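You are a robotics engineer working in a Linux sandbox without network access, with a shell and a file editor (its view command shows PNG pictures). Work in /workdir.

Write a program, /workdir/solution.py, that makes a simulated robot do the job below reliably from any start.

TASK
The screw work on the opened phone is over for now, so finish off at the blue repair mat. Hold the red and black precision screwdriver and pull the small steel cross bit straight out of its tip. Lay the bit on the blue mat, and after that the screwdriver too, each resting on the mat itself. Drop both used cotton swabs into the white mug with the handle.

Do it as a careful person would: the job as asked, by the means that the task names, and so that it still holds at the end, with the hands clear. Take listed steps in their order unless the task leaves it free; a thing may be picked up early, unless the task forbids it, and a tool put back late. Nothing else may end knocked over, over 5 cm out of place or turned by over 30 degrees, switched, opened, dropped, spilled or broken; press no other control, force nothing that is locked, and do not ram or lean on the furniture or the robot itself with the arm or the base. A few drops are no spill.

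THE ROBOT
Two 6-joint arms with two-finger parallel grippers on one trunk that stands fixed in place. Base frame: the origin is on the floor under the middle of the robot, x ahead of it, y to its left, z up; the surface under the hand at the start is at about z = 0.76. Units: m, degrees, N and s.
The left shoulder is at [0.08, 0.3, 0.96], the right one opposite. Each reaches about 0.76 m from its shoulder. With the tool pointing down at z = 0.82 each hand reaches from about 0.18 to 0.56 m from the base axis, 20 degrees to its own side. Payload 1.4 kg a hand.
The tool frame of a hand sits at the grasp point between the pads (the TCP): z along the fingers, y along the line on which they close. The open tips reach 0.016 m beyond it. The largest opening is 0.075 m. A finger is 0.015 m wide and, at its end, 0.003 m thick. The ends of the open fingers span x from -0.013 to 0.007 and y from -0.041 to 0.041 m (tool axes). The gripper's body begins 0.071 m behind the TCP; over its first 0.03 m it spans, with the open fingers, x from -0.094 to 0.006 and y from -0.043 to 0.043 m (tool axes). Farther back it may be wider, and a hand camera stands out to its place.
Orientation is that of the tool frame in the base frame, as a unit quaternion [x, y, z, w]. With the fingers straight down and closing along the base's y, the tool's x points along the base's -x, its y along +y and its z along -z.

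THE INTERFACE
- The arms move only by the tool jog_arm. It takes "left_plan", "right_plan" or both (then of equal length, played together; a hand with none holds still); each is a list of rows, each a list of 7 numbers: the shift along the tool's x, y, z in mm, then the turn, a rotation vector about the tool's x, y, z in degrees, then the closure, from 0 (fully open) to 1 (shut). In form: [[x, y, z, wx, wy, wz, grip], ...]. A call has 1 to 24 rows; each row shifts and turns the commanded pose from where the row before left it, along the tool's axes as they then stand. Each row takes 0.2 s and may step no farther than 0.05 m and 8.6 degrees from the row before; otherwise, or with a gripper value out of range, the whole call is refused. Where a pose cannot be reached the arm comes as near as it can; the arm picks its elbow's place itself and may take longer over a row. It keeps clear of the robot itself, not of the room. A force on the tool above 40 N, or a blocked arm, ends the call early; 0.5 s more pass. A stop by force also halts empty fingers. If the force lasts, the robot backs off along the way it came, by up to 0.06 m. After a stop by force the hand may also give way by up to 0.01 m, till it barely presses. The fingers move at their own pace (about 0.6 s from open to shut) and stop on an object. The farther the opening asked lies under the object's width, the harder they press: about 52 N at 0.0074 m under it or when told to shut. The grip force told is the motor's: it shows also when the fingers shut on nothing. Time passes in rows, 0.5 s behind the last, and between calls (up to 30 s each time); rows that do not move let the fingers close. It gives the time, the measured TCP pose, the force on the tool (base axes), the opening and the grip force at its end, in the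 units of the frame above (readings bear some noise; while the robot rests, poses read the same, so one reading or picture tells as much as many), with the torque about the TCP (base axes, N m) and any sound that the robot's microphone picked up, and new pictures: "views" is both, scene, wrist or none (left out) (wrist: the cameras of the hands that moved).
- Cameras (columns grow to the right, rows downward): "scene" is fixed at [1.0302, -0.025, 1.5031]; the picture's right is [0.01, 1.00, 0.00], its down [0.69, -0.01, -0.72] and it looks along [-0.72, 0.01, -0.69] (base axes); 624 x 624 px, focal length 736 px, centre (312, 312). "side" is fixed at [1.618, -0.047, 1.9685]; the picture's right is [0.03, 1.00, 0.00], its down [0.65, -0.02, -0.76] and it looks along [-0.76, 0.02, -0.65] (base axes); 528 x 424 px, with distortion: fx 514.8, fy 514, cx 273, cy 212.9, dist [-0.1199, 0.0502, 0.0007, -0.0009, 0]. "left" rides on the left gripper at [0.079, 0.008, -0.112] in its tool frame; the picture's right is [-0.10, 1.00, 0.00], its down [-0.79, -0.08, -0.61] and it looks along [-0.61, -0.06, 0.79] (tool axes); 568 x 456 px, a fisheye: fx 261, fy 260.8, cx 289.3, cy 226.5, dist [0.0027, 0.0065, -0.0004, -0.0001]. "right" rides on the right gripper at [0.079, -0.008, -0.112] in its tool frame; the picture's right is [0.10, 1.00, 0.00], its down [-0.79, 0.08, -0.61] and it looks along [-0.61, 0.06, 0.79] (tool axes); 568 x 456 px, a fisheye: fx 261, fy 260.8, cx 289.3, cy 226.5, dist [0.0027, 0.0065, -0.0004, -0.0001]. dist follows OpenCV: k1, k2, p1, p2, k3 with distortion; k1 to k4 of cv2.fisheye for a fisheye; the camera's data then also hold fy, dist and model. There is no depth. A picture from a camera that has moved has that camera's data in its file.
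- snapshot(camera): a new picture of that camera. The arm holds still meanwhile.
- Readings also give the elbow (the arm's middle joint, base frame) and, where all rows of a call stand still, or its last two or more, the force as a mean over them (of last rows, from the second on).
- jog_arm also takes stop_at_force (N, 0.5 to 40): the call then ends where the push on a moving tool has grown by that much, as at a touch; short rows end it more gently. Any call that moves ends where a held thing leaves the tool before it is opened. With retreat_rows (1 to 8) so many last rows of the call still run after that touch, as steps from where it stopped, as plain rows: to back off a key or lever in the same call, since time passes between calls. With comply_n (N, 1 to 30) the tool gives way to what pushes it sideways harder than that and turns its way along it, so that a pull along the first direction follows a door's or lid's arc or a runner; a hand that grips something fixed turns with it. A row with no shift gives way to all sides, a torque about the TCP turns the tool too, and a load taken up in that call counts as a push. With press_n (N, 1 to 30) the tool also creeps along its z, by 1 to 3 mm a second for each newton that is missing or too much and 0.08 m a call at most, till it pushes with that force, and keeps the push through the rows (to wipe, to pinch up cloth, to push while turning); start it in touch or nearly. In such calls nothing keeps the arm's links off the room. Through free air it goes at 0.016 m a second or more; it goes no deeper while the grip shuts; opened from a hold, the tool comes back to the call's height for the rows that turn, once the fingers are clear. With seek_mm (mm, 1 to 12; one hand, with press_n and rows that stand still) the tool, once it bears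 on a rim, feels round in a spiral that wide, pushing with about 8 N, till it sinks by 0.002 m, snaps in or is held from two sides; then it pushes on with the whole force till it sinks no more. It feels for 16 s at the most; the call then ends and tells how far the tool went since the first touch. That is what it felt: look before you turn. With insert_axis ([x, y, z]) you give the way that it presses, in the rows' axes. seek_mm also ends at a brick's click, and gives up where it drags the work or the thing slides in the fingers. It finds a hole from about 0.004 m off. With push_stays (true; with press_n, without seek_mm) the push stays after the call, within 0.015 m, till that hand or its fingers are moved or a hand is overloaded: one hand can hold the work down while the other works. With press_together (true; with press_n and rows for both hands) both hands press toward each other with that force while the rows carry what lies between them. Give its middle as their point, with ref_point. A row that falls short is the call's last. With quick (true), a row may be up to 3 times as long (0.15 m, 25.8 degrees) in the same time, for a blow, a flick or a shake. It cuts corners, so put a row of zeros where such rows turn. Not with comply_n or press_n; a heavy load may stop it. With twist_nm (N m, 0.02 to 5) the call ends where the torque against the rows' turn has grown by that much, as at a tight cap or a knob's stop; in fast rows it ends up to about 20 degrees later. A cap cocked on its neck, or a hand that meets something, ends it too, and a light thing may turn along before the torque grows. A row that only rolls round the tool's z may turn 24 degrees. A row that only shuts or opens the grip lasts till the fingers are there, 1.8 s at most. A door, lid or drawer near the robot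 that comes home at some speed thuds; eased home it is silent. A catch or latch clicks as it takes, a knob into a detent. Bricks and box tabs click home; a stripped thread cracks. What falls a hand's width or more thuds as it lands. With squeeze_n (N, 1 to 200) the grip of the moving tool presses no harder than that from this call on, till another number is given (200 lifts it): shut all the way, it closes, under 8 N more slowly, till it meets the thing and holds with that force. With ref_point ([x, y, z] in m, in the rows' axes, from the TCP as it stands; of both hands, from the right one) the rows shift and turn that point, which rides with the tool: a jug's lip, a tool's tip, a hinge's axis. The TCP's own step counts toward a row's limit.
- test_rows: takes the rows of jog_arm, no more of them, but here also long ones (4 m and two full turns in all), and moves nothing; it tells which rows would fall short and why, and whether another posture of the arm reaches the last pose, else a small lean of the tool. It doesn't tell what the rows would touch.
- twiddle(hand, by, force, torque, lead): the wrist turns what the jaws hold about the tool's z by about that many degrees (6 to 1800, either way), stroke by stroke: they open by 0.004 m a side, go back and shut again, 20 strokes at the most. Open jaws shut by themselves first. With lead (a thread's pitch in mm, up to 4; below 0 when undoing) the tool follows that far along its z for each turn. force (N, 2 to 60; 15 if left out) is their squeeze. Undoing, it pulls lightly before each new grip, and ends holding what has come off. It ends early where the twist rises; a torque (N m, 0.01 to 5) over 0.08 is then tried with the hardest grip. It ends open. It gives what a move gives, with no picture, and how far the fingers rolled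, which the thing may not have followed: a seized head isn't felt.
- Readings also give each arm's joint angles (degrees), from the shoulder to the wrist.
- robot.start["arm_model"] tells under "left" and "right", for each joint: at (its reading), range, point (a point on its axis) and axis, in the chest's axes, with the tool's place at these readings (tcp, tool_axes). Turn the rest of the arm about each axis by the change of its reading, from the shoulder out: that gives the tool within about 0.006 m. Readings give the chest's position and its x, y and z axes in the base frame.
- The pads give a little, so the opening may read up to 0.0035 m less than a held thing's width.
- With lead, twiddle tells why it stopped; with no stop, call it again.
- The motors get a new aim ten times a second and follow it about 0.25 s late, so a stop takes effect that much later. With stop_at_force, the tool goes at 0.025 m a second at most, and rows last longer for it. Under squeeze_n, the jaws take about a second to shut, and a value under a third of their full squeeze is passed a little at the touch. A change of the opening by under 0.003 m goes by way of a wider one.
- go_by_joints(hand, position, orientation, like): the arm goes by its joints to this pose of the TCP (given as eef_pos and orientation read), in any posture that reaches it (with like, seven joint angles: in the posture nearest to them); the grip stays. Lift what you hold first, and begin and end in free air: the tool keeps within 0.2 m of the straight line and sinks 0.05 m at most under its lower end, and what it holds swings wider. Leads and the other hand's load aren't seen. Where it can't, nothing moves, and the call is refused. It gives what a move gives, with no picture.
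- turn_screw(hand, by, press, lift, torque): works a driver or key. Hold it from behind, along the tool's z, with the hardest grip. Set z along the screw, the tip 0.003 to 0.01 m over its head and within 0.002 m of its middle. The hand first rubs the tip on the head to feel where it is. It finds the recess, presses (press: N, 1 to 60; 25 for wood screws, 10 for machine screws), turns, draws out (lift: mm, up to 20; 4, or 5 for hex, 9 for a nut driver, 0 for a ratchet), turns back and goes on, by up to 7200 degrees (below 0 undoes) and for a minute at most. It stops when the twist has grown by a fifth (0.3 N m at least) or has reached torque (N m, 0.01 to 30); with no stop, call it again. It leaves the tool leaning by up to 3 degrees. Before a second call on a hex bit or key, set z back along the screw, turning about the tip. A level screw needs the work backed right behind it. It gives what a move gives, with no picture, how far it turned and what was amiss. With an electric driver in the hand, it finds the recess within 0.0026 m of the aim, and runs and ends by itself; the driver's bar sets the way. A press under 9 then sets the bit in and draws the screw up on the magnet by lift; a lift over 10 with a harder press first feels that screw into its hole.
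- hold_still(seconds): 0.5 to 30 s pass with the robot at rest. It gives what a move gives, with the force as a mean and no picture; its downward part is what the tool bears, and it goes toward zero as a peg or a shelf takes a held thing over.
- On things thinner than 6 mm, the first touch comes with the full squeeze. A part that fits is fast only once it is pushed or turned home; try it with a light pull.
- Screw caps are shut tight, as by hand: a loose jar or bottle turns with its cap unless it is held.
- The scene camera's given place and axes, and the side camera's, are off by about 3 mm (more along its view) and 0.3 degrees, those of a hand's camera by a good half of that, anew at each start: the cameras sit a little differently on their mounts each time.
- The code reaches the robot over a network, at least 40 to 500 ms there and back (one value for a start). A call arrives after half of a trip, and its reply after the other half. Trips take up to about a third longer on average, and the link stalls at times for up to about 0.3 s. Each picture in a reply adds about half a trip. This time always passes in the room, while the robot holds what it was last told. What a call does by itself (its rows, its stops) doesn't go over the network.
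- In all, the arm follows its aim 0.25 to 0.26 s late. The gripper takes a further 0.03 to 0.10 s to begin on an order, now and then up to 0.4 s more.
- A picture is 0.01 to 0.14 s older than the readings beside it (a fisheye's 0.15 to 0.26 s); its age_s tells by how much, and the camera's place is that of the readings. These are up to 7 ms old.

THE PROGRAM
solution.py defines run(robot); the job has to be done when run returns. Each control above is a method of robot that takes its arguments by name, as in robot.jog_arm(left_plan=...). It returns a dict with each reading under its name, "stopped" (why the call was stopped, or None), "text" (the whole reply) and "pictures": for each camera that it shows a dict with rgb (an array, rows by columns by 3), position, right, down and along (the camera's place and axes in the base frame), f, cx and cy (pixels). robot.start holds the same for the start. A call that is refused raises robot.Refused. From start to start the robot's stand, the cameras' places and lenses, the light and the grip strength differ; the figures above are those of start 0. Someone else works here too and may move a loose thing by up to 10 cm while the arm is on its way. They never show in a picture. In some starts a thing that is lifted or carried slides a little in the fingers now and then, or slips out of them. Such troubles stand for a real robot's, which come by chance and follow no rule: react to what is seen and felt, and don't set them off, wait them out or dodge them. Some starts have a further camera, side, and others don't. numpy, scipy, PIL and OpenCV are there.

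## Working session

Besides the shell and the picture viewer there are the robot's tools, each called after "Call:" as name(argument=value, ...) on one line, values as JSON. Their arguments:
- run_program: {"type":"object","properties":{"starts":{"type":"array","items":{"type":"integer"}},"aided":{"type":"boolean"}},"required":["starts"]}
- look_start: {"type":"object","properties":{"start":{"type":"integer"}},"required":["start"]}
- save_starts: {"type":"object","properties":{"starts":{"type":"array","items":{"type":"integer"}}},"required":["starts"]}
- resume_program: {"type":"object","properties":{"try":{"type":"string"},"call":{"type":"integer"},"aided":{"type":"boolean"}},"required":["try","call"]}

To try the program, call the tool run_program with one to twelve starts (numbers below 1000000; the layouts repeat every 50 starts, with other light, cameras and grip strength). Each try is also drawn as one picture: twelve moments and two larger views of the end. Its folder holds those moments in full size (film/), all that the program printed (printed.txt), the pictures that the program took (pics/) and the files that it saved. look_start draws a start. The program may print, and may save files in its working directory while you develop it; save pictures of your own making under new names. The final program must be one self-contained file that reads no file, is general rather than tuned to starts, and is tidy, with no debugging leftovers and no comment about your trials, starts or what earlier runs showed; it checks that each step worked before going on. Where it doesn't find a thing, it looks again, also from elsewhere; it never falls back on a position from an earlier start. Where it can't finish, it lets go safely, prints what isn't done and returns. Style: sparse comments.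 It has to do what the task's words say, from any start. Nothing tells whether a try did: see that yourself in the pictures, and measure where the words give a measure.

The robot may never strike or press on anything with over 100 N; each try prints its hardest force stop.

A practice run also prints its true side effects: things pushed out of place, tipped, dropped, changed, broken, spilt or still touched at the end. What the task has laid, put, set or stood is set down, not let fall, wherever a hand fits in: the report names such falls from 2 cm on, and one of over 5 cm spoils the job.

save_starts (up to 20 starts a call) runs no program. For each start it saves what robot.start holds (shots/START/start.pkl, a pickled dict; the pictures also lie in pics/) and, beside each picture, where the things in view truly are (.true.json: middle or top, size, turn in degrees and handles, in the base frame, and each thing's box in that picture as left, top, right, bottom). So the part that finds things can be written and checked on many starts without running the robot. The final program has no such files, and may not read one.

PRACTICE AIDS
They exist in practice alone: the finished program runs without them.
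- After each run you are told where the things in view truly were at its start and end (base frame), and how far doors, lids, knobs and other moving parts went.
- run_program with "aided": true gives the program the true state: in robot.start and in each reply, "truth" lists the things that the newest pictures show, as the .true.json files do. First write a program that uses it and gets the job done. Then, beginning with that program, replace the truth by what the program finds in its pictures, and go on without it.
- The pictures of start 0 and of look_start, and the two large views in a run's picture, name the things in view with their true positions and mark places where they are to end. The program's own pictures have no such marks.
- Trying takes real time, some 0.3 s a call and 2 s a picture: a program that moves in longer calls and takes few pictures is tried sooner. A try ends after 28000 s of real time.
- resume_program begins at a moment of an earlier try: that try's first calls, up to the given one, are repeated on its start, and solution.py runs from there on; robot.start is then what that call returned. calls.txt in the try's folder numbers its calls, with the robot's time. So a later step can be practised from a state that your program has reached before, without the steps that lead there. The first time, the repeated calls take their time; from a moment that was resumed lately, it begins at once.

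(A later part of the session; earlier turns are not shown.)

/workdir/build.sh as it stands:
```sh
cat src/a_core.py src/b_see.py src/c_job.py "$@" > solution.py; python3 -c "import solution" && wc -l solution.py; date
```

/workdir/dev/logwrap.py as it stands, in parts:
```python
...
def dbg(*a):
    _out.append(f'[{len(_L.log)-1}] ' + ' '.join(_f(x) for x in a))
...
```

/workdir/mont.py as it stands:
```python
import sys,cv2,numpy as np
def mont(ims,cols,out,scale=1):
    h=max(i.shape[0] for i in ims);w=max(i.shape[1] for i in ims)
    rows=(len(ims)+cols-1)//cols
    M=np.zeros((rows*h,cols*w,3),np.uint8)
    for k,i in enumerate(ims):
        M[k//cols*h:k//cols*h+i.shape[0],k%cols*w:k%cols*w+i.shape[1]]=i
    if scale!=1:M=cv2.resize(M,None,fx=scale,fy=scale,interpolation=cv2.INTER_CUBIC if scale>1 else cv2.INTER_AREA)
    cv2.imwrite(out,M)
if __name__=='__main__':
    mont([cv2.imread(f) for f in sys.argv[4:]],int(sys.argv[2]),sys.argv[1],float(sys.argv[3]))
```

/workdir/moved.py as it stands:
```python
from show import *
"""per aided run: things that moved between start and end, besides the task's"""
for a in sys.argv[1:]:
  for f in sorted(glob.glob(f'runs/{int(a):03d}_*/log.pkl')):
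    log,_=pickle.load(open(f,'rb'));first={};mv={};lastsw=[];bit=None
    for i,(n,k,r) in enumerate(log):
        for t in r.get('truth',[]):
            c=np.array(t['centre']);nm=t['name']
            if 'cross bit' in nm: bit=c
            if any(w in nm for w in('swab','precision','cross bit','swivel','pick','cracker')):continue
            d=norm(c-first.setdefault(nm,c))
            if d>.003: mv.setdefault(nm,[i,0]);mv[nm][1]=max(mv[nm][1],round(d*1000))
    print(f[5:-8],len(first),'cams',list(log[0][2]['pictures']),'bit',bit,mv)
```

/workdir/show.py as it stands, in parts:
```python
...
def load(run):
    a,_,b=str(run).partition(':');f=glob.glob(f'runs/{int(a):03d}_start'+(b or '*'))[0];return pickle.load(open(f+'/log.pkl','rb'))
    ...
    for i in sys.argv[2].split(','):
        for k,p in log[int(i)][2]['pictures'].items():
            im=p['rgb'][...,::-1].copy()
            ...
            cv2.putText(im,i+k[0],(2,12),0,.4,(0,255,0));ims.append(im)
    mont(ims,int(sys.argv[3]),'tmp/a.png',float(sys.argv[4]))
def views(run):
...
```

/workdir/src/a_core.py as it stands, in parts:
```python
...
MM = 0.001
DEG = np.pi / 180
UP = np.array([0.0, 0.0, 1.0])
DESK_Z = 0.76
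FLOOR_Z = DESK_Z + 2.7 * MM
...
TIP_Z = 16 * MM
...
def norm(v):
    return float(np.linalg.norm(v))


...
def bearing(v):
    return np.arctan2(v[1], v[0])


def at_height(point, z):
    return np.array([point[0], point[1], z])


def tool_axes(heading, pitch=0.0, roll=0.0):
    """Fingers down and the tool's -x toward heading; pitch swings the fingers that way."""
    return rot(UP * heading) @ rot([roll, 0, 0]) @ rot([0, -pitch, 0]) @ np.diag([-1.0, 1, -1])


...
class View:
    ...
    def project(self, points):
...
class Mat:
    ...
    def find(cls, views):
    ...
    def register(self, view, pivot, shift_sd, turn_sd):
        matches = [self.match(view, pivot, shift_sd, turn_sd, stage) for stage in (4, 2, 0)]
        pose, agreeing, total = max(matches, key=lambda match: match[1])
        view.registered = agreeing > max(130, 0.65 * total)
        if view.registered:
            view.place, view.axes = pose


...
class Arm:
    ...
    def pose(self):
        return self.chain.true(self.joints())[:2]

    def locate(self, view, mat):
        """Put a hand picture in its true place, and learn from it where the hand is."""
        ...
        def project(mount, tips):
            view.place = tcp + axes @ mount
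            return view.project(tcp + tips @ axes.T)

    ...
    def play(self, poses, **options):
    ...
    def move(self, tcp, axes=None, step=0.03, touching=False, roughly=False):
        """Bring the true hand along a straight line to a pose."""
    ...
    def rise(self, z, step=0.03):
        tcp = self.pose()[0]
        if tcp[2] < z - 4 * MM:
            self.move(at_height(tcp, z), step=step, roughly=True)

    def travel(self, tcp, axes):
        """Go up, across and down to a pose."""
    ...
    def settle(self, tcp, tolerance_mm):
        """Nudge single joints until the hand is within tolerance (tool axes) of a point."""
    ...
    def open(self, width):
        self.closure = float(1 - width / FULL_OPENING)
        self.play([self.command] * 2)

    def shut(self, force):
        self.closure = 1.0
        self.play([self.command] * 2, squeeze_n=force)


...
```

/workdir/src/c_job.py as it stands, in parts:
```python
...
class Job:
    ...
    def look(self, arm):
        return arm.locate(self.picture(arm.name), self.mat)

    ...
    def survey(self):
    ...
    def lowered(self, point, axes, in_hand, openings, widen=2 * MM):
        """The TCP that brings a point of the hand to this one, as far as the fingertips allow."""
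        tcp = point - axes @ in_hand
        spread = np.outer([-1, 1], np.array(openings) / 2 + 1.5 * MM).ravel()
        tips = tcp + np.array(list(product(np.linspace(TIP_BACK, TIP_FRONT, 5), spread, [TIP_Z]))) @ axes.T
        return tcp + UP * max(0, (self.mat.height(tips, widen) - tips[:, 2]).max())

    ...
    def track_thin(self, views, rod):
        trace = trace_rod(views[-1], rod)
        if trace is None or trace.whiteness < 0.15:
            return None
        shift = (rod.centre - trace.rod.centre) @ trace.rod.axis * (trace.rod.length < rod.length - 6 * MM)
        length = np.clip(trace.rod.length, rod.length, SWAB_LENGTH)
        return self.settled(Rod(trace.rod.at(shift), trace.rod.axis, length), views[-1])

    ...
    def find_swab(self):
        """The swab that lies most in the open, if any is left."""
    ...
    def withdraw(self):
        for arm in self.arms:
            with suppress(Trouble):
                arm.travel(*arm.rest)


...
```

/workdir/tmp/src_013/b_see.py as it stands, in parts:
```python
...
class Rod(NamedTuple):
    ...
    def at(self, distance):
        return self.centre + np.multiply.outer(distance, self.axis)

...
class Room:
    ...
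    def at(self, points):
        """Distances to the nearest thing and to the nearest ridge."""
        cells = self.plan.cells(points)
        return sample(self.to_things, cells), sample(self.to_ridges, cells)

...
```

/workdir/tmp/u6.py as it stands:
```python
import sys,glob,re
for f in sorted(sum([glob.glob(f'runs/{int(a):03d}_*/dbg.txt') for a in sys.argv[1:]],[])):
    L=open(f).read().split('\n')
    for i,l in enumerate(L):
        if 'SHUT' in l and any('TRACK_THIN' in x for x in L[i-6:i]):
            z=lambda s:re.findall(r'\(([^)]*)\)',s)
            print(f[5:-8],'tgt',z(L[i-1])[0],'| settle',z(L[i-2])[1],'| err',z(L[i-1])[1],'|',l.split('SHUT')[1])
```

```bash
cd /workdir && python3 moved.py 15 | cut -c1-220; python3 tmp/u6.py 15 | cut -c1-150; for s in 41 44 47 48; do grep -B7 -A1 -E "FAIL" runs/015_start$s/dbg.txt | grep -v "look" | cut -c1-150; echo; done
```

```text
015_start27 38 cams ['scene', 'right', 'left', 'side'] bit [ 0.376 -0.017  0.765] {'tiny screw': [25, 75], 'sensor ribbon': [107, 4], 'back cover': [107, 6]}
015_start33 38 cams ['scene', 'right', 'left', 'side'] bit [ 0.4   -0.058  0.765] {'tiny screw': [25, 32], 'sensor ribbon': [139, 4], 'back cover': [139, 7]}
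015_start40 38 cams ['scene', 'right', 'left', 'side'] bit [ 0.419 -0.015  0.765] {'tiny screw': [25, 75], 'back cover': [110, 6]}
015_start41 38 cams ['scene', 'right', 'left', 'side'] bit [ 0.421 -0.022  0.765] {'tiny screw': [25, 75], 'sensor ribbon': [127, 12], 'back cover': [127, 17]}
015_start42 37 cams ['scene', 'right', 'left', 'side'] bit [ 0.418 -0.014  0.765] {'tiny screw': [25, 75], 'sensor ribbon': [109, 3], 'back cover': [109, 7]}
015_start43 37 cams ['scene', 'right', 'left', 'side'] bit [ 0.42  -0.016  0.765] {'tiny screw': [26, 75], 'back cover': [111, 6]}
015_start44 37 cams ['scene', 'right', 'left', 'side'] bit [ 0.416 -0.018  0.765] {'tiny screw': [26, 75], 'job slip': [71, 11], 'sensor ribbon': [131, 5], 'back cover': [131, 6]}
015_start45 37 cams ['scene', 'right', 'left', 'side'] bit [ 0.419 -0.014  0.765] {'tiny screw': [26, 75], 'sensor ribbon': [113, 4], 'back cover': [113, 6]}
015_start46 37 cams ['scene', 'right', 'left', 'side'] bit [ 0.414 -0.017  0.765] {'tiny screw': [25, 75], 'sensor ribbon': [110, 12], 'back cover': [110, 18]}
015_start47 39 cams ['scene', 'right', 'left', 'side'] bit [ 0.419 -0.022  0.765] {'tiny screw': [26, 75], 'sensor ribbon': [107, 9], 'star bit': [107, 7], 'scouring pad': [107, 4], 'back cover': [123, 8]}
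015_start48 38 cams ['scene', 'right', 'left', 'side'] bit [ 0.448 -0.008  0.765] {'tiny screw': [25, 32], 'sensor ribbon': [112, 3], 'back cover': [112, 7]}
015_start49 37 cams ['scene', 'right', 'left', 'side'] bit [ 0.414 -0.02   0.765] {'tiny screw': [25, 75], 'sensor ribbon': [108, 4], 'back cover': [108, 6]}
015_start27 tgt 40.4 9.7 14.9 | settle -1.3 0.1 -1.2 | err 1.3 -0.6 3.0 |  left 0.0007 60
015_start27 tgt 13.7 62.7 14.9 | settle -0.4 0.0 -0.1 | err 0.8 -0.3 3.1 |  left 0.0007 60.3
015_start33 tgt 40.8 8.8 14.9 | settle 0.3 0.3 -0.0 | err 1.2 -1.7 5.8 |  left 0.0012 22.6
015_start33 tgt 13.7 62.7 14.9 | settle -1.5 0.8 -1.0 | err 1.3 -0.7 4.9 |  left 0.0012 21.9
015_start40 tgt 40.8 8.8 14.9 | settle -0.1 0.7 0.3 | err -1.4 0.1 4.6 |  left 0.0008 42.1
015_start40 tgt 14.1 62.4 14.9 | settle -1.4 0.4 -0.4 | err 1.1 -1.4 3.6 |  left 0.0008 52.5
015_start41 tgt 40.6 8.9 14.9 | settle 1.0 0.4 -0.2 | err 0.1 -1.7 6.3 |  left 0.0006 49.6
015_start41 tgt 14.1 62.3 14.9 | settle 2.3 0.2 1.3 | err 3.1 -2.3 6.0 |  left 0 25.2
015_start41 tgt 22.4 56.3 14.2 | settle -0.7 -0.2 -1.0 | err -0.5 0.2 5.9 |  left 0.0036 22.8
015_start42 tgt 40.6 8.9 14.9 | settle 0.2 0.8 -0.9 | err 1.2 -0.7 4.2 |  left 0.0008 47.9
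015_start42 tgt 13.8 62.7 14.9 | settle -0.4 0.3 0.1 | err -0.0 0.2 4.2 |  left 0.0008 49.8
015_start43 tgt 40.4 9.4 14.9 | settle 0.8 -1.1 -0.1 | err 0.3 -1.8 2.8 |  left 0.0006 43.6
015_start43 tgt 13.7 62.6 14.9 | settle -0.8 0.1 0.3 | err 0.5 0.7 2.1 |  left 0.0008 57.3
015_start44 tgt 40.6 9.0 14.9 | settle 0.3 1.0 -1.0 | err -0.8 -0.2 6.3 |  left 0.0008 38.9
015_start44 tgt 13.8 62.8 14.9 | settle -1.1 0.5 -0.0 | err 1.8 -0.6 6.7 |  left 0 32.5
015_start44 tgt 5.5 66.4 15.2 | settle -0.3 0.4 -0.4 | err -0.4 -0.3 6.3 |  left 0.0008 51.7
015_start45 tgt 40.8 8.5 14.9 | settle 1.7 0.3 1.4 | err 1.5 -0.3 6.7 |  left 0.0009 46
015_start45 tgt 13.7 62.6 14.9 | settle 1.3 1.2 0.2 | err 1.6 -1.0 5.3 |  left 0.0007 54.5
015_start46 tgt 40.6 8.9 14.9 | settle 0.8 0.5 -0.4 | err 0.8 -2.6 3.6 |  left 0.0009 48.2
015_start46 tgt 13.7 62.7 14.9 | settle -0.0 0.6 0.4 | err 1.7 -1.0 2.8 |  left 0.0009 57
015_start47 tgt 40.7 9.0 14.9 | settle -0.7 0.7 0.9 | err -0.1 0.1 7.7 |  left 0.0012 21.9
015_start47 tgt 14.1 62.3 14.9 | settle 1.0 0.1 0.8 | err 1.2 -0.3 6.5 |  left 0 25.5
015_start47 tgt 10.1 55.2 14.9 | settle -0.8 0.4 -0.9 | err -0.8 1.1 6.1 |  left 0.0012 27.9
015_start48 tgt 14.2 62.4 14.9 | settle -0.8 0.6 0.7 | err -0.0 0.1 5.7 |  left 0.0009 59.3
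015_start49 tgt 40.8 8.5 14.9 | settle -0.9 -0.2 0.6 | err 0.9 -0.8 5.0 |  left 0.0009 40.8
015_start49 tgt 14.8 62.4 14.9 | settle 0.5 0.1 -0.4 | err 1.2 -1.0 4.6 |  left 0.0011 27.2
[105] move left (13.8 62.7 38.9) err (-2.2 0.1 -1.9) F4 q [ 24  38  96  34  88 -11] t 157
[106] TRACK_THIN Rod((14.8 61.8 5.0) h-34 s0 L52)
[107] move left (14.1 62.3 23.9) err (1.6 -1.3 1.7) F1 q [ 25  40  96  32  88 -11] t 159.3
[107] settle left (2.3 0.2 1.3) -> (2.3 0.2 1.3) 0
[108] move left (14.1 62.3 14.9) err (3.1 -2.3 6.0) F3 q [ 25  40  96  31  88 -11] t 161.3
[109] SHUT left 0 25.2
[110] FAIL take the fingers did not get it alone
[112] move left (12.7 62.9 60.6) err (0.8 -0.9 -0.0) F6 q [ 24  35  95  37  88 -12] t 167

[108] move left (13.5 63.1 38.9) err (-0.4 0.1 -0.2) F2 q [23 39 94 37 86 -8] t 158.4
[109] TRACK_THIN Rod((14.5 62.3 5.0) h-34 s0 L52)
[110] move left (13.8 62.8 23.9) err (-1.2 0.2 -0.2) F5 q [23 41 95 34 86 -8] t 160.7
[110] settle left (-1.1 0.5 -0.0) -> (-1.1 0.5 -0.0) 0
[111] move left (13.8 62.8 14.9) err (1.8 -0.6 6.7) F3 q [23 41 95 33 86 -8] t 162.7
[112] SHUT left 0 32.5
[113] FAIL take the fingers did not get it alone
[115] move left (13.6 61.9 61.3) err (-1.3 -0.0 -1.1) F7 q [23 36 94 40 86 -8] t 168.2

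[103] move left (13.8 62.8 38.9) err (0.1 -0.6 -0.8) F4 q [ 24  40  93  38  90 -11] t 199
[104] TRACK_THIN Rod((14.8 61.9 5.0) h-34 s0 L52)
[105] move left (14.1 62.3 23.9) err (0.6 -0.5 1.0) F2 q [ 24  41  94  35  90 -11] t 201.9
[105] settle left (1.0 0.1 0.8) -> (1.0 0.1 0.8) 0
[106] move left (14.1 62.3 14.9) err (1.2 -0.3 6.5) F4 q [ 24  42  94  34  90 -11] t 204.3
[107] SHUT left 0 25.5
[108] FAIL take the fingers did not get it alone
[110] move left (14.8 65.9 61.3) err (1.0 -0.6 0.6) F3 q [ 24  37  92  41  91 -12] t 211.5

[80] move left (40.5 9.4 38.9) err (-0.3 -0.5 -0.5) F2 q [ 30  48  77  46  83 -42] t 125.6
[81] TRACK_THIN Rod((40.7 8.6 5.0) h-69 s0 L72)
[82] move left (40.4 9.4 23.9) err (-0.1 -1.2 0.9) F3 q [ 30  50  78  44  83 -42] t 128.2
[82] settle left (1.3 0.5 0.7) -> (1.3 0.5 0.7) 0
[83] move left (40.4 9.4 14.9) err (0.5 -1.2 6.1) F5 q [ 30  50  78  43  83 -43] t 130.2
[84] NOTE stopped in row 2 (left hand): the force on the tool passed its limit at 40 N (the readings are from after the stop); the commanded pose is n
[84] FAIL shut stopped in row 2 (left hand): the force on the tool passed its limit at 40 N (the readings
[86] move left (42.0 7.5 180.0) err (-0.7 0.5 -0.2) F1 q [ 30  12 109  13  95   2] t 136.6
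```

```bash
cd /workdir && cat > tmp/u8.py <<'EOF'
import sys;sys.path[:0]=['.']
from show import *
log,_=load(sys.argv[1]);names=sys.argv[3].split(',')
a,b=map(int,sys.argv[2].split('-'))
for i in range(a,b+1):
    n,k,r=log[i]
    s=[(t['name'][-5:],[round(x*1000,1) for x in t['centre']],t.get('yaw'),t.get('tilt')) for t in r.get('truth',[]) if any(w in t['name'] for w in names) and t['centre'][2]<0.79]
    print(i,n[:4],[x[0] for x in k if 'plan' in x],r.get('left_opening'),r.get('left_grip_force'),r.get('left_contact_force'),s)
EOF
python3 tmp/u8.py 15:41 107-110 swab,silic; python3 tmp/u8.py 15:44 110-113 swab,silic; python3 tmp/u8.py 15:47 105-108 swab,silic;  python3 tmp/u8.py 15:48 82-86 swab,silic; python3 tmp/u8.py 15:44 68-73 slip,silic,precis; grep -E "^\[(6[89]|7[0-3])\]" runs/015_start44/dbg.txt | cut -c1-150
```

```text
107 jog_ ['l'] 0.0129 0.0 [1.2, -0.3, 0.1] [('r mat', [418.0, 78.0, 763.0], -90.0, 0), (' swab', [420.0, 149.0, 765.0], 147.0, 29)]
108 jog_ ['l'] 0.0129 0.1 [1.5, 0.3, 2.9] [('r mat', [418.0, 78.0, 763.0], -90.0, 0), (' swab', [420.0, 149.0, 765.0], 147.0, 29)]
109 jog_ ['l'] 0.0 25.2 [-0.2, 0.5, 2.3] [('r mat', [418.0, 78.0, 763.0], -90.0, 0), (' swab', [420.0, 148.0, 765.0], 147.0, 29)]
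110 jog_ ['l'] 0.013 0.1 [-1.0, 0.4, 2.7] [('r mat', [418.0, 78.0, 763.0], -90.0, 0), (' swab', [420.0, 148.0, 765.0], 147.0, 30)]
110 jog_ ['l'] 0.0128 0.1 [4.4, -0.4, -1.1] [('r mat', [418.0, 78.0, 763.0], -90.0, 0), (' swab', [420.0, 148.0, 765.0], 147.0, 29)]
111 jog_ ['l'] 0.0128 0.0 [-2.8, 0.5, 2.0] [('r mat', [418.0, 78.0, 763.0], -90.0, 0), (' swab', [420.0, 148.0, 765.0], 147.0, 29)]
112 jog_ ['l'] 0.0 32.5 [-0.1, 0.1, 2.7] [('r mat', [418.0, 78.0, 763.0], -90.0, 0), (' swab', [420.0, 147.0, 765.0], 146.0, 29)]
113 jog_ ['l'] 0.013 0.2 [-2.1, 1.5, 2.2] [('r mat', [418.0, 78.0, 763.0], -90.0, 0), (' swab', [420.0, 147.0, 765.0], 146.0, 30)]
105 jog_ ['l'] 0.0133 0.0 [1.8, -0.3, -0.7] [('r mat', [418.0, 78.0, 763.0], -90.0, 0), (' swab', [420.0, 149.0, 765.0], 147.0, 29)]
106 jog_ ['l'] 0.0133 0.2 [-0.4, 0.3, 3.9] [('r mat', [418.0, 78.0, 763.0], -90.0, 0), (' swab', [420.0, 149.0, 765.0], 147.0, 29)]
107 jog_ ['l'] 0.0 25.5 [-1.6, 1.1, 2.3] [('r mat', [417.0, 77.0, 763.0], -90.0, 0), (' swab', [422.0, 149.0, 765.0], 143.0, 29)]
108 jog_ ['l'] 0.013 0.1 [0.0, 0.4, 1.4] [('r mat', [417.0, 77.0, 763.0], -90.0, 0), (' swab', [418.0, 144.0, 765.0], 135.0, 29)]
82 jog_ ['l'] 0.013 0.1 [2.4, -1.1, -0.3] [('r mat', [418.0, 78.0, 763.0], -90.0, 0), (' swab', [459.0, 87.0, 765.0], -69.0, 30), (' swab', [420.0, 149.0, 765.0], 147.0, 29)]
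83 jog_ ['l'] 0.013 0.1 [-3.5, 2.0, 2.5] [('r mat', [418.0, 78.0, 763.0], -90.0, 0), (' swab', [459.0, 87.0, 765.0], -69.0, 30), (' swab', [420.0, 149.0, 765.0], 147.0, 29)]
84 jog_ ['l'] 0.0019 2.5 [2.9, -2.2, 0.4] [('r mat', [418.0, 78.0, 763.0], -90.0, 0), (' swab', [459.0, 86.0, 766.0], -69.0, 55), (' swab', [420.0, 149.0, 765.0], 147.0, 29)]
85 jog_ ['r'] 0.0012 8.6 [2.7, -1.4, -0.2] [('r mat', [418.0, 78.0, 763.0], -90.0, 0), (' swab', [459.0, 87.0, 766.0], -69.0, 77), (' swab', [420.0, 149.0, 765.0], 147.0, 29)]
86 jog_ ['l'] 0.0009 58.7 [0.0, 0.6, 0.1] [('r mat', [418.0, 78.0, 763.0], -90.0, 0), (' swab', [420.0, 149.0, 765.0], 147.0, 29)]
68 jog_ ['r'] 0.0113 0.1 [-1.0, 0.3, 0.3] [('river', [391.0, -78.0, 771.0], 90.0, 91), ('r mat', [418.0, 78.0, 763.0], -90.0, 0)]
69 jog_ ['r'] 0.0113 0.0 [-2.1, 0.6, 0.0] [('river', [391.0, -78.0, 771.0], 90.0, 91), ('r mat', [418.0, 78.0, 763.0], -90.0, 0)]
70 snap [] None None None [('river', [391.0, -78.0, 771.0], 90.0, 91), ('r mat', [418.0, 78.0, 763.0], -90.0, 0)]
71 jog_ ['r'] 0.0113 0.0 [-1.3, 1.0, -0.9] [('river', [391.0, -78.0, 771.0], 90.0, 91), ('r mat', [418.0, 78.0, 763.0], -90.0, 0), (' slip', [526.0, 196.0, 764.0], None, None)]
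72 jog_ ['r'] 0.0113 0.1 [-0.9, -0.6, -0.2] [('river', [391.0, -78.0, 771.0], 90.0, 91), ('r mat', [418.0, 78.0, 763.0], -90.0, 0), (' slip', [526.0, 196.0, 764.0], None, None)]
73 jog_ ['l'] 0.0113 0.1 [2.4, -2.1, 1.8] [('river', [391.0, -78.0, 771.0], 90.0, 91), ('r mat', [418.0, 78.0, 763.0], -90.0, 0), (' slip', [526.0, 196.0, 764.0], None, None)]
[68] move right (-14.1 -156.9 37.1) err (-1.2 0.5 0.3) F10 q [30 45 84 48 87 31] t 100.3
[69] move right (-15.3 -156.4 77.1) err (0.8 1.0 0.7) F4 q [30 42 80 56 87 31] t 102
[69] LAY Rod((-28.2 -159.8 12.8) h180 s0 L0)
[70] look right ok jump (0.7 -0.0 -0.2) 0.2 mount (-0.6 0.7 -1.0) 3
[70] LAY_SCREWDRIVER None
[71] move right (-13.7 -155.5 186.0) err (-0.2 -0.8 1.0) F1 q [30 38 60 78 88 31] t 104.8
[72] move right (-50.0 -210.0 186.0) err (0.8 0.4 -0.3) F3 q [29 11 99 52 89  2] t 107.4
[73] move left (-20.6 133.5 136.0) err (1.3 0.0 1.2) F4 q [ 14  15 106  44  87   2] t 109.2
```

```bash
cd /workdir && cat > solution.py <<'EOF'
def run(robot):
    def go(c, n=2, **k):
        return robot.jog_arm(left_plan=[[0,0,0,0,0,0,c]]*n, **k)
    def show(tag, r):
        s=[([round(x*1000) for x in t['centre']],t.get('tilt')) for t in r.get('truth',[]) if 'swab' in t['name'] and t['centre'][2]<0.79]
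        print(tag, r['left_opening'], r['left_grip_force'], r['left_contact_force'][2], r['clock'], (r['stopped'] or '')[:60], s[-1:])
    for c in (0.97,0.98,0.99,0.995,0.999):
        show(c, go(c)); go(0.83)
    show('a', go(0.99)); show('then shut', go(1, squeeze_n=20)); show('held', go(1, 5)); go(0.83)
    for f in (6, 6, 20, 20, 20):
        show(('sq', f), go(1, squeeze_n=f)); show('  later', go(1, 6)); go(0.83)
EOF
```

```text
(no output)
```

Call:
resume_program(try="015_start44", call=111, aided=true)

```text
start 44: the program ran to its end; ended at 202 s after 29 calls; force stops 0; side effects: used swab on the floor; mat is still touched; used swab was dropped, not set down; picture: runs/016_start44/film.png
truly, at the start (base frame, m): precision screwdriver middle [0.277, -0.166, 0.772], turned 10.0 degrees; silicone repair mat middle [0.418, 0.078, 0.763], turned -90.0 degrees; used cotton swab middle [0.459, 0.087, 0.765], turned -69.0 degrees; mug middle [0.658, 0.054, 0.808], turned -90.0 degrees; used cotton swab middle [0.42, 0.149, 0.765], turned 147.0 degrees; pry pick middle [0.36, 0.398, 0.855], turned -80.0 degrees; wrapper scrap middle [0.439, -0.35, 0.791], turned -131.0 degrees; cracker middle [0.421, -0.365, 0.789], turned -133.0 degrees; cracker middle [0.42, -0.362, 0.784], turned -129.0 degrees; cracker middle [0.42, -0.36, 0.78], turned -131.0 degrees; foam pad case lid middle [0.378, 0.395, 0.851], turned to -0.0 degrees (shut 0.0, open 170.0); cracker middle [0.419, -0.357, 0.775], turned -134.0 degrees; plastic spacer frame middle [0.395, 0.388, 0.857], turned -100.0 degrees; cracker middle [0.419, -0.355, 0.771], turned -131.0 degrees; black foam pad middle [0.378, 0.395, 0.837], turned -109.0 degrees; foam pad case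 middle [0.378, 0.395, 0.84], turned -109.0 degrees
truly, at the end (base frame, m): precision screwdriver middle [0.391, -0.081, 0.771], turned 90.0 degrees; silicone repair mat middle [0.418, 0.077, 0.763], turned -90.0 degrees; used cotton swab middle [0.668, 0.058, 0.8], turned -21.0 degrees; mug middle [0.658, 0.054, 0.808], turned -90.0 degrees; used cotton swab middle [0.118, -0.304, 0.002], turned -103.0 degrees; sensor ribbon middle [0.354, 0.092, 0.774]; job slip middle [0.523, 0.195, 0.764], its own corners [[0.504, 0.226, 0.763], [0.501, 0.166, 0.763], [0.541, 0.164, 0.763], [0.544, 0.224, 0.763]], 100% lying open; star bit middle [0.373, 0.223, 0.765], turned 118.0 degrees; back cover middle [0.332, 0.151, 0.767], turned 62.0 degrees; flex bracket middle [0.385, 0.033, 0.77], turned -89.0 degrees; opened phone middle [0.356, 0.042, 0.767], turned -89.0 degrees; board flex cable middle [0.341, 0.044, 0.77], turned -89.0 degrees; phone battery middle [0.343, 0.042, 0.768], turned -89.0 degrees; screen flex cable middle [0.342, 0.023, 0.77], turned -89.0 degrees; cross bit middle [0.416, -0.022, 0.765], turned 85.0 degrees; scouring pad middle [0.497, 0.294, 0.77]
truly, parts that move: foam pad case lid turns from 0 (shut) to 170 (open) degrees: -0 at the start, -0 to -0 on the way, -0 at the end; pry pick case lid turns from 0 (shut) to 170 (open) degrees: -0 at the start, -0 to -0 on the way, -0 at the end; tweezer leaf turns from 3 (shut) to 0 (open) degrees: 3.2 at the start, 3.2 to 3.2 on the way, 3.2 at the end; screwdriver swivel cap turns from 0 (shut) to 360 (open) degrees: 0 at the start, -3.6 to 0.2 on the way, 0.2 at the end
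0.97 0.0021 0.5 3.2 164.4  [([420, 147, 765], 30)]
0.98 0.0021 0.0 2.7 166.9  [([118, -307, 2], 89)]
0.99 0.0 32.6 1.9 169.4  [([118, -304, 2], 90)]
0.995 0.0 28.4 2.8 171.9  [([118, -304, 2], 90)]
0.999 0.0 32.1 3.5 174.7  [([118, -304, 2], 90)]
a 0.0 0.6 2.6 177.2  [([118, -304, 2], 90)]
then shut 0.0 0.7 2.6 178.2  [([118, -304, 2], 90)]
held 0.0 0.3 2.3 179.7  [([118, -304, 2], 90)]
('sq', 6) 0.0 32.8 1.7 181.9  [([118, -304, 2], 90)]
  later 0.0 32.5 2.7 183.6  [([118, -304, 2], 90)]
('sq', 6) 0.0 27.4 1.8 186.2  [([118, -304, 2], 90)]
  later 0.0 27.5 2.8 187.9  [([118, -304, 2], 90)]
('sq', 20) 0.0 0.4 3.8 190.5  [([118, -304, 2], 90)]
  later 0.0 1.3 3.0 192.2  [([118, -304, 2], 90)]
('sq', 20) 0.0 33.1 2.5 195.0  [([118, -304, 2], 90)]
  later 0.0 32.8 2.5 196.8  [([118, -304, 2], 90)]
('sq', 20) 0.0 33.8 2.6 199.5  [([118, -304, 2], 90)]
  later 0.0 33.1 2.1 201.3  [([118, -304, 2], 90)]
```

```bash
cd /workdir && cat > solution.py <<'EOF'
import pickle
def run(robot):
    out=[]
    def go(d):
        r=robot.jog_arm(left_plan=[[d*0.17,0,d,0,0,0,0.83]]+[[0,0,0,0,0,0,0.83]]*3)
        out.append((d,r,robot.snapshot(camera='left'),robot.snapshot(camera='scene')))
    for d in (0,3,3,3,-3,-3,-3,-3,-3,-3,-3,-3,-3): go(d)
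    pickle.dump(out,open('o.pkl','wb'))
EOF
grep -E "look left" runs/015_start44/dbg.txt | sed -n '12,22p' | cut -c1-120
```

```text
[78] look left ok jump (0.3 -1.2 1.0) 0.8 mount (0.6 0.7 -0.3) 6
[80] look left ok jump (-0.5 0.4 -0.2) 0.2 mount (0.6 0.7 -0.2) 7
[88] look left ok jump (-1.1 -0.8 0.6) 0.3 mount (0.6 0.7 -0.2) 7
[92] look left UNREG jump (0.0 0.0 0.0) 0 mount (0.6 0.7 -0.2) 7
[96] look left UNREG jump (0.0 0.0 0.0) 0 mount (0.6 0.7 -0.2) 7
[104] look left ok jump (-0.2 0.2 0.7) 0.3 mount (0.6 0.7 -0.2) 7
[107] look left ok jump (0.6 1.0 0.3) 0.4 mount (0.6 0.7 -0.3) 8
[109] look left ok jump (0.4 -0.3 -0.0) 0.1 mount (0.6 0.7 -0.3) 8
[120] look left ok jump (-0.4 0.0 0.3) 0.2 mount (0.6 0.7 -0.3) 8
[123] look left ok jump (0.4 -0.3 0.3) 0.1 mount (0.6 0.7 -0.2) 9
[125] look left ok jump (0.5 -0.2 0.7) 0.2 mount (0.6 0.7 -0.2) 9
```

Call:
resume_program(try="015_start44", call=111, aided=true)

```text
start 44: the program ran to its end; ended at 183 s after 39 calls; force stops 0; side effects: none; picture: runs/017_start44/film.png
truly, at the start (base frame, m): precision screwdriver middle [0.277, -0.166, 0.772], turned 10.0 degrees; silicone repair mat middle [0.418, 0.078, 0.763], turned -90.0 degrees; used cotton swab middle [0.459, 0.087, 0.765], turned -69.0 degrees; mug middle [0.658, 0.054, 0.808], turned -90.0 degrees; used cotton swab middle [0.42, 0.149, 0.765], turned 147.0 degrees; pry pick middle [0.36, 0.398, 0.855], turned -80.0 degrees; wrapper scrap middle [0.439, -0.35, 0.791], turned -131.0 degrees; cracker middle [0.421, -0.365, 0.789], turned -133.0 degrees; cracker middle [0.42, -0.362, 0.784], turned -129.0 degrees; cracker middle [0.42, -0.36, 0.78], turned -131.0 degrees; foam pad case lid middle [0.378, 0.395, 0.851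], turned to -0.0 degrees (shut 0.0, open 170.0); cracker middle [0.419, -0.357, 0.775], turned -134.0 degrees; plastic spacer frame middle [0.395, 0.388, 0.857], turned -100.0 degrees; cracker middle [0.419, -0.355, 0.771], turned -131.0 degrees; black foam pad middle [0.378, 0.395, 0.837], turned -109.0 degrees; foam pad case middle [0.378, 0.395, 0.84], turned -109.0 degrees
truly, at the end (base frame, m): precision screwdriver middle [0.391, -0.078, 0.771], turned 90.0 degrees; silicone repair mat middle [0.418, 0.078, 0.763], turned -90.0 degrees; used cotton swab middle [0.668, 0.058, 0.8], turned -21.0 degrees; mug middle [0.658, 0.054, 0.808], turned -90.0 degrees; used cotton swab middle [0.42, 0.148, 0.765], turned 147.0 degrees; sensor ribbon middle [0.361, 0.103, 0.775]; battery bracket middle [0.388, 0.071, 0.77], turned -90.0 degrees; back cover middle [0.339, 0.162, 0.769], turned 70.0 degrees; star bit middle [0.378, 0.23, 0.765], turned 117.0 degrees; flex bracket middle [0.386, 0.038, 0.77], turned -90.0 degrees; opened phone middle [0.357, 0.047, 0.767], turned -90.0 degrees; job slip middle [0.526, 0.196, 0.764], its own corners [[0.506, 0.225, 0.763], [0.507, 0.166, 0.763], [0.547, 0.166, 0.763], [0.546, 0.226, 0.763]], 100% lying open; board flex cable middle [0.343, 0.049, 0.77], turned -90.0 degrees; phone battery middle [0.345, 0.047, 0.768], turned -90.0 degrees; screen flex cable middle [0.343, 0.028, 0.77], turned -90.0 degrees; bottom left screw middle [0.288, 0.078, 0.768], turned -90.0 degrees
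truly, parts that move: foam pad case lid turns from 0 (shut) to 170 (open) degrees: -0 at the start, -0 to -0 on the way, -0 at the end
```

```bash
cd /workdir && cat > tmp/u9.py <<'EOF'
import sys;sys.path[:0]=['.']
from show import *
np.set_printoptions(precision=1,suppress=True,linewidth=200)
log,kept=load('15:44');K={c:o for c,n,o in kept if n=='view'}
mat=Mat.find([View(log[0][2]['pictures']['scene'])])
rd=dict(log[0][2]);arm=Arm(None,'left',rd)
for i,(n,k,r) in enumerate(log[:112]):
    if n!='snapshot': rd.update(r)
    if 'left' in r.get('pictures',{}): arm.locate(View(r['pictures']['left']),mat)
o=at_height(mat.middle,DESK_Z);ims=[]
for d,r,p,s in pickle.load(open('runs/017_start44/o.pkl','rb')):
    rd.update(r);t,a=arm.pose();v=View(p['pictures']['left']);v.axes=a@arm.mount_axes;v.place=t+a@arm.mount
    mat.register(v,t,6*MM,0.02);A=v.axes@arm.mount_axes.T;T=v.place-A@arm.mount
    tips=T+np.array([[5.6,-8,16],[5.6,8,16],[-5.6,0,16]])*MM@A.T
    print(d,'model',(t-o)/MM,'seen',(T-o)/MM,'tips',(tips[:,2]-FLOOR_Z)/MM,r['left_contact_force'])
    u=View(s['pictures']['scene']).project(T).astype(int)
    ims.append(s['pictures']['scene']['rgb'][u[1]-25:u[1]+35,u[0]-35:u[0]+35,::-1]);ims.append(p['pictures']['left']['rgb'][160:220,252:322,::-1])
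mont(ims[:2]+ims[6:8]+ims[-2:],2,'tmp/a.png',5)
EOF
python3 tmp/u9.py
```

```text
0 model [15.6 62.3 21.5] seen [15.5 62.1 21.9] tips [2.5 2.5 4.5] [-2.9, 2.0, 3.1]
3 model [15.5 62.1 21.4] seen [15.6 62.  21.9] tips [2.4 2.4 4.5] [-0.1, 1.0, 3.7]
3 model [15.5 62.  21.2] seen [15.5 62.1 21.9] tips [2.4 2.5 4.5] [-1.4, 0.4, 4.4]
3 model [15.5 62.1 21. ] seen [15.6 62.1 21.9] tips [2.4 2.4 4.5] [-1.7, -0.2, 6.9]
-3 model [15.5 62.1 21.2] seen [15.5 62.1 21.9] tips [2.4 2.5 4.5] [-2.0, 1.4, 5.6]
-3 model [15.5 62.1 21.4] seen [15.4 62.1 22. ] tips [2.5 2.5 4.6] [-0.6, 0.5, 4.1]
-3 model [15.6 62.4 21.6] seen [15.6 62.  21.9] tips [2.4 2.4 4.5] [-1.1, 0.1, 2.9]
-3 model [15.6 62.3 21.8] seen [15.6 62.1 21.9] tips [2.5 2.5 4.5] [1.4, -0.4, 1.4]
-3 model [15.6 62.3 22. ] seen [15.5 62.1 22. ] tips [2.6 2.6 4.6] [1.7, -1.1, 0.4]
-3 model [13.7 63.3 22.2] seen [13.4 63.  22. ] tips [2.6 2.6 4.5] [2.2, -0.7, -0.6]
-3 model [11.1 64.3 22.5] seen [10.8 64.1 22.2] tips [2.8 2.8 4.6] [1.5, 0.0, -2.9]
-3 model [ 9.9 65.3 22.9] seen [ 8.9 64.9 22.9] tips [3.6 3.5 5.2] [0.1, 1.0, -1.5]
-3 model [ 9.3 65.2 25.8] seen [ 8.9 64.9 25.3] tips [5.9 5.9 7.6] [0.7, -0.8, -2.1]
```

View /workdir/tmp/a.png

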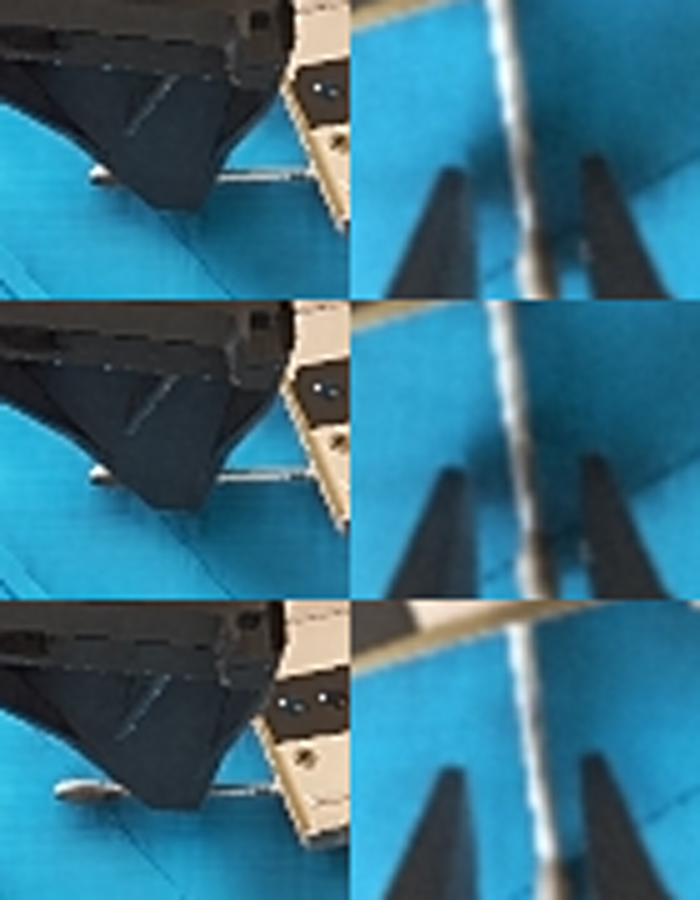

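```bash
cd /workdir && cat > dev/t_grip.py <<'EOF'

_TRIALS = [dict(pitch=p, press=s, mode=m, shift=h) for p, s, m, h in [
    (0, 4.5, 20, 0), (0, 4.5, 'pos', 0), (10, 4.5, 'pos', 0), (0, 4.5, 6, 0), (10, 4.5, 6, 0), (0, 4.5, 20, 30),
    (10, 0, 20, 0), (-4, 4.5, 20, 0), (10, 4.5, 20, 0)]]
def _run(robot):
    job = Job(robot); job.fixed.pop('side', None)
    job.survey(); arm = job.left
    swab = job.find_swab()
    def state():
        T = arm.readings['truth']
        sw = min((np.array(t['centre']) for t in T if 'swab' in t['name']), key=lambda c: norm(c - arm.pose()[0]), default=np.zeros(3))
        return sw, {t['name']: np.array(t['centre']) for t in T if t['name'] in ('star bit', 'silicone repair mat', 'opened phone')}
    for n, T in enumerate(_TRIALS * 3):
        def plan(arm, rod):
            way = np.sign(rod.axis @ [1, -0.5, 0]); axes = tool_axes(bearing(way * rod.axis), T['pitch'] * DEG)
            return job.lowered(at_height(rod.at(-way * T['shift'] * MM), 0.75), axes, [2 * MM, 0, TIP_Z], [13 * MM]) - T['press'] * MM * UP, axes, 13 * MM
        for h in (30, 24):
            tcp, axes, _ = plan(arm, swab); arm.closure = 1 - 13 / 75
            if h == 30 or norm((tcp - arm.pose()[0])[:2]) > 5 * MM:
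                arm.travel(tcp + h * MM * UP, axes); swab = job.track_thin([job.look(arm)], swab)
            if swab is None: dbg('TRIAL lost'); return
        tcp, axes, _ = plan(arm, swab)
        arm.move(tcp + 9 * MM * UP, axes, step=7 * MM); arm.settle(tcp + 9 * MM * UP, (3, 1.3, 2.5))
        arm.move(tcp, axes, step=4 * MM, touching=True)
        z0 = arm.pose()[0][2]; s0, o0 = state(); stop = ''
        try:
            if T['mode'] == 'pos':
                arm.closure = 0.99; arm.play([arm.command] * 2, squeeze_n=200)
            else: arm.shut(T['mode'])
        except Trouble as e: stop = 'STOP'
        op, gf, z1 = arm.opening, arm.readings['left_grip_force'], arm.pose()[0][2]
        with suppress(Trouble): arm.move(at_height(tcp, z0 + 8 * MM), step=4 * MM, touching=True)
        s1, o1 = state(); op2, gf2 = arm.opening, arm.readings['left_grip_force']
        with suppress(Trouble): arm.move(at_height(tcp, z0), step=4 * MM, touching=True)
        arm.open(13 * MM); s2, o2 = state()
        jolt = max(norm(o[k] - o0[k]) for o in (o1, o2) for k in o if k in o0)
        dbg('TRIAL', list(T.values()), 'err %.1f dz %.1f op %.1f/%.1f gf %.0f/%.0f lift %.0f moved %.0f jolt %.0f' % ((z0 - tcp[2]) / MM, (z1 - z0) / MM, op / MM, op2 / MM, gf, gf2, (s1 - s0)[2] / MM, norm(s2 - s0) / MM, jolt / MM), stop)
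        arm.rise(z0 + 20 * MM)
    job.withdraw()
EOF
sh build.sh dev/logwrap.py dev/t_grip.py
```

```text
1475 solution.py
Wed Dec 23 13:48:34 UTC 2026
```

Call:
run_program(starts=[41,44,47], aided=true)

```text
start 41: the program ran to its end; ended at 456 s after 285 calls; force stops 0; side effects: none; picture: runs/018_start41/film.png
truly, at the start (base frame, m): precision screwdriver middle [0.277, -0.166, 0.772], turned 10.0 degrees; silicone repair mat middle [0.418, 0.078, 0.763], turned -90.0 degrees; used cotton swab middle [0.459, 0.087, 0.765], turned -69.0 degrees; mug middle [0.658, 0.054, 0.808], turned -90.0 degrees; used cotton swab middle [0.42, 0.149, 0.765], turned 147.0 degrees; pry pick middle [0.36, 0.398, 0.855], turned -80.0 degrees; wrapper scrap middle [0.439, -0.35, 0.791], turned -131.0 degrees; cracker middle [0.421, -0.365, 0.789], turned -133.0 degrees; cracker middle [0.42, -0.362, 0.784], turned -129.0 degrees; foam pad case lid middle [0.378, 0.395, 0.851], turned to -0.0 degrees (shut 0.0, open 170.0); cracker middle [0.42, -0.36, 0.78], turned -131.0 degrees; cracker middle [0.419, -0.357, 0.775], turned -134.0 degrees; plastic spacer frame middle [0.395, 0.388, 0.857], turned -100.0 degrees; black foam pad middle [0.378, 0.395, 0.837], turned -109.0 degrees; foam pad case middle [0.378, 0.395, 0.84], turned -109.0 degrees; cracker middle [0.419, -0.355, 0.771], turned -131.0 degrees
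truly, at the end (base frame, m): precision screwdriver middle [0.277, -0.166, 0.772], turned 10.0 degrees; silicone repair mat middle [0.418, 0.078, 0.763], turned -90.0 degrees; used cotton swab middle [0.434, 0.089, 0.765], turned -58.0 degrees; mug middle [0.658, 0.054, 0.808], turned -90.0 degrees; used cotton swab middle [0.42, 0.149, 0.765], turned 147.0 degrees; pry pick middle [0.36, 0.398, 0.855], turned -80.0 degrees; foam pad case lid middle [0.378, 0.395, 0.851], turned to -0.0 degrees (shut 0.0, open 170.0); plastic spacer frame middle [0.395, 0.388, 0.857], turned -100.0 degrees; pry pick case lid middle [0.382, 0.411, 0.873], turned to -0.0 degrees (shut 0.0, open 170.0); pry pick case middle [0.382, 0.411, 0.862], turned -109.0 degrees; black foam pad middle [0.378, 0.395, 0.837], turned -109.0 degrees; foam pad case middle [0.378, 0.395, 0.84], turned -109.0 degrees; wrapper scrap middle [0.439, -0.35, 0.791], turned -131.0 degrees; pry pick middle [0.365, 0.437, 0.855], turned 60.0 degrees; cracker middle [0.421, -0.365, 0.789], turned -133.0 degrees; cracker middle [0.42, -0.362, 0.784], turned -129.0 degrees
truly, parts that move: foam pad case lid turns from 0 (shut) to 170 (open) degrees: -0 at the start, -0 to -0 on the way, -0 at the end; pry pick case lid turns from 0 (shut) to 170 (open) degrees: -0 at the start, -0 to -0 on the way, -0 at the end; tweezer leaf turns from 3 (shut) to 0 (open) degrees: 3.2 at the start, 3.2 to 3.2 on the way, 3.2 at the end; multimeter box lid turns from 0 (shut) to 150 (open) degrees: -0 at the start, -0 to -0 on the way, -0 at the end

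start 44: the program ran to its end; ended at 454 s after 287 calls; force stops 0; side effects: none; picture: runs/018_start44/film.png
truly, at the start (base frame, m): precision screwdriver middle [0.277, -0.166, 0.772], turned 10.0 degrees; silicone repair mat middle [0.418, 0.078, 0.763], turned -90.0 degrees; used cotton swab middle [0.459, 0.087, 0.765], turned -69.0 degrees; mug middle [0.658, 0.054, 0.808], turned -90.0 degrees; used cotton swab middle [0.42, 0.149, 0.765], turned 147.0 degrees; pry pick middle [0.36, 0.398, 0.855], turned -80.0 degrees; wrapper scrap middle [0.439, -0.35, 0.791], turned -131.0 degrees; cracker middle [0.421, -0.365, 0.789], turned -133.0 degrees; cracker middle [0.42, -0.362, 0.784], turned -129.0 degrees; cracker middle [0.42, -0.36, 0.78], turned -131.0 degrees; foam pad case lid middle [0.378, 0.395, 0.851], turned to -0.0 degrees (shut 0.0, open 170.0); cracker middle [0.419, -0.357, 0.775], turned -134.0 degrees; plastic spacer frame middle [0.395, 0.388, 0.857], turned -100.0 degrees; cracker middle [0.419, -0.355, 0.771], turned -131.0 degrees; black foam pad middle [0.378, 0.395, 0.837], turned -109.0 degrees; foam pad case middle [0.378, 0.395, 0.84], turned -109.0 degrees
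truly, at the end (base frame, m): precision screwdriver middle [0.277, -0.166, 0.772], turned 10.0 degrees; silicone repair mat middle [0.418, 0.078, 0.763], turned -90.0 degrees; used cotton swab middle [0.44, 0.093, 0.765], turned -73.0 degrees; mug middle [0.658, 0.054, 0.808], turned -90.0 degrees; used cotton swab middle [0.42, 0.149, 0.765], turned 147.0 degrees; pry pick middle [0.36, 0.398, 0.855], turned -80.0 degrees; foam pad case lid middle [0.378, 0.395, 0.851], turned to -0.0 degrees (shut 0.0, open 170.0); plastic spacer frame middle [0.395, 0.388, 0.857], turned -100.0 degrees; pry pick case lid middle [0.382, 0.411, 0.873], turned to -0.0 degrees (shut 0.0, open 170.0); pry pick case middle [0.382, 0.411, 0.862], turned -109.0 degrees; black foam pad middle [0.378, 0.395, 0.837], turned -109.0 degrees; foam pad case middle [0.378, 0.395, 0.84], turned -109.0 degrees; wrapper scrap middle [0.439, -0.35, 0.791], turned -131.0 degrees; cracker middle [0.421, -0.365, 0.789], turned -133.0 degrees; cracker middle [0.42, -0.362, 0.784], turned -129.0 degrees; pry pick middle [0.365, 0.437, 0.855], turned 60.0 degrees
truly, parts that move: foam pad case lid turns from 0 (shut) to 170 (open) degrees: -0 at the start, -0 to -0 on the way, -0 at the end; pry pick case lid turns from 0 (shut) to 170 (open) degrees: -0 at the start, -0 to -0 on the way, -0 at the end; tweezer leaf turns from 3 (shut) to 0 (open) degrees: 3.2 at the start, 3.2 to 3.2 on the way, 3.2 at the end; multimeter box lid turns from 0 (shut) to 150 (open) degrees: -0 at the start, -0 to -0 on the way, -0 at the end

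start 47: the program ran to its end; ended at 575 s after 294 calls; force stops 1, the hardest at 40 N; side effects: none; picture: runs/018_start47/film.png
truly, at the start (base frame, m): precision screwdriver middle [0.277, -0.166, 0.772], turned 10.0 degrees; silicone repair mat middle [0.418, 0.078, 0.763], turned -90.0 degrees; used cotton swab middle [0.459, 0.087, 0.765], turned -69.0 degrees; mug middle [0.658, 0.054, 0.808], turned -90.0 degrees; used cotton swab middle [0.42, 0.149, 0.765], turned 147.0 degrees; pry pick middle [0.36, 0.398, 0.855], turned -80.0 degrees; wrapper scrap middle [0.439, -0.35, 0.791], turned -131.0 degrees; cracker middle [0.421, -0.365, 0.789], turned -133.0 degrees; cracker middle [0.42, -0.362, 0.784], turned -129.0 degrees; cracker middle [0.42, -0.36, 0.78], turned -131.0 degrees; cracker middle [0.419, -0.357, 0.775], turned -134.0 degrees; foam pad case lid middle [0.378, 0.395, 0.851], turned to -0.0 degrees (shut 0.0, open 170.0); cracker middle [0.419, -0.355, 0.771], turned -131.0 degrees; plastic spacer frame middle [0.395, 0.388, 0.857], turned -100.0 degrees; black foam pad middle [0.378, 0.395, 0.837], turned -109.0 degrees; foam pad case middle [0.378, 0.395, 0.84], turned -109.0 degrees
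truly, at the end (base frame, m): precision screwdriver middle [0.277, -0.166, 0.772], turned 10.0 degrees; silicone repair mat middle [0.418, 0.078, 0.763], turned -90.0 degrees; used cotton swab middle [0.449, 0.095, 0.765], turned -76.0 degrees; mug middle [0.658, 0.054, 0.808], turned -90.0 degrees; used cotton swab middle [0.42, 0.15, 0.765], turned 148.0 degrees; pry pick middle [0.36, 0.398, 0.855], turned -80.0 degrees; plastic spacer frame middle [0.395, 0.388, 0.857], turned -100.0 degrees; foam pad case lid middle [0.378, 0.395, 0.851], turned to -0.0 degrees (shut 0.0, open 170.0); pry pick case lid middle [0.382, 0.411, 0.873], turned to -0.0 degrees (shut 0.0, open 170.0); black foam pad middle [0.378, 0.395, 0.837], turned -109.0 degrees; pry pick case middle [0.382, 0.411, 0.862], turned -109.0 degrees; foam pad case middle [0.378, 0.395, 0.84], turned -109.0 degrees; wrapper scrap middle [0.439, -0.35, 0.791], turned -131.0 degrees; cracker middle [0.421, -0.365, 0.789], turned -133.0 degrees; cracker middle [0.42, -0.362, 0.784], turned -129.0 degrees; cracker middle [0.42, -0.36, 0.78], turned -131.0 degrees
truly, parts that move: foam pad case lid turns from 0 (shut) to 170 (open) degrees: -0 at the start, -0 to -0 on the way, -0 at the end; pry pick case lid turns from 0 (shut) to 170 (open) degrees: -0 at the start, -0 to -0 on the way, -0 at the end; tweezer leaf turns from 3 (shut) to 0 (open) degrees: 3.2 at the start, 3.2 to 3.2 on the way, 3.2 at the end; multimeter box lid turns from 0 (shut) to 150 (open) degrees: -0 at the start, -0 to -0 on the way, -0 at the end
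```

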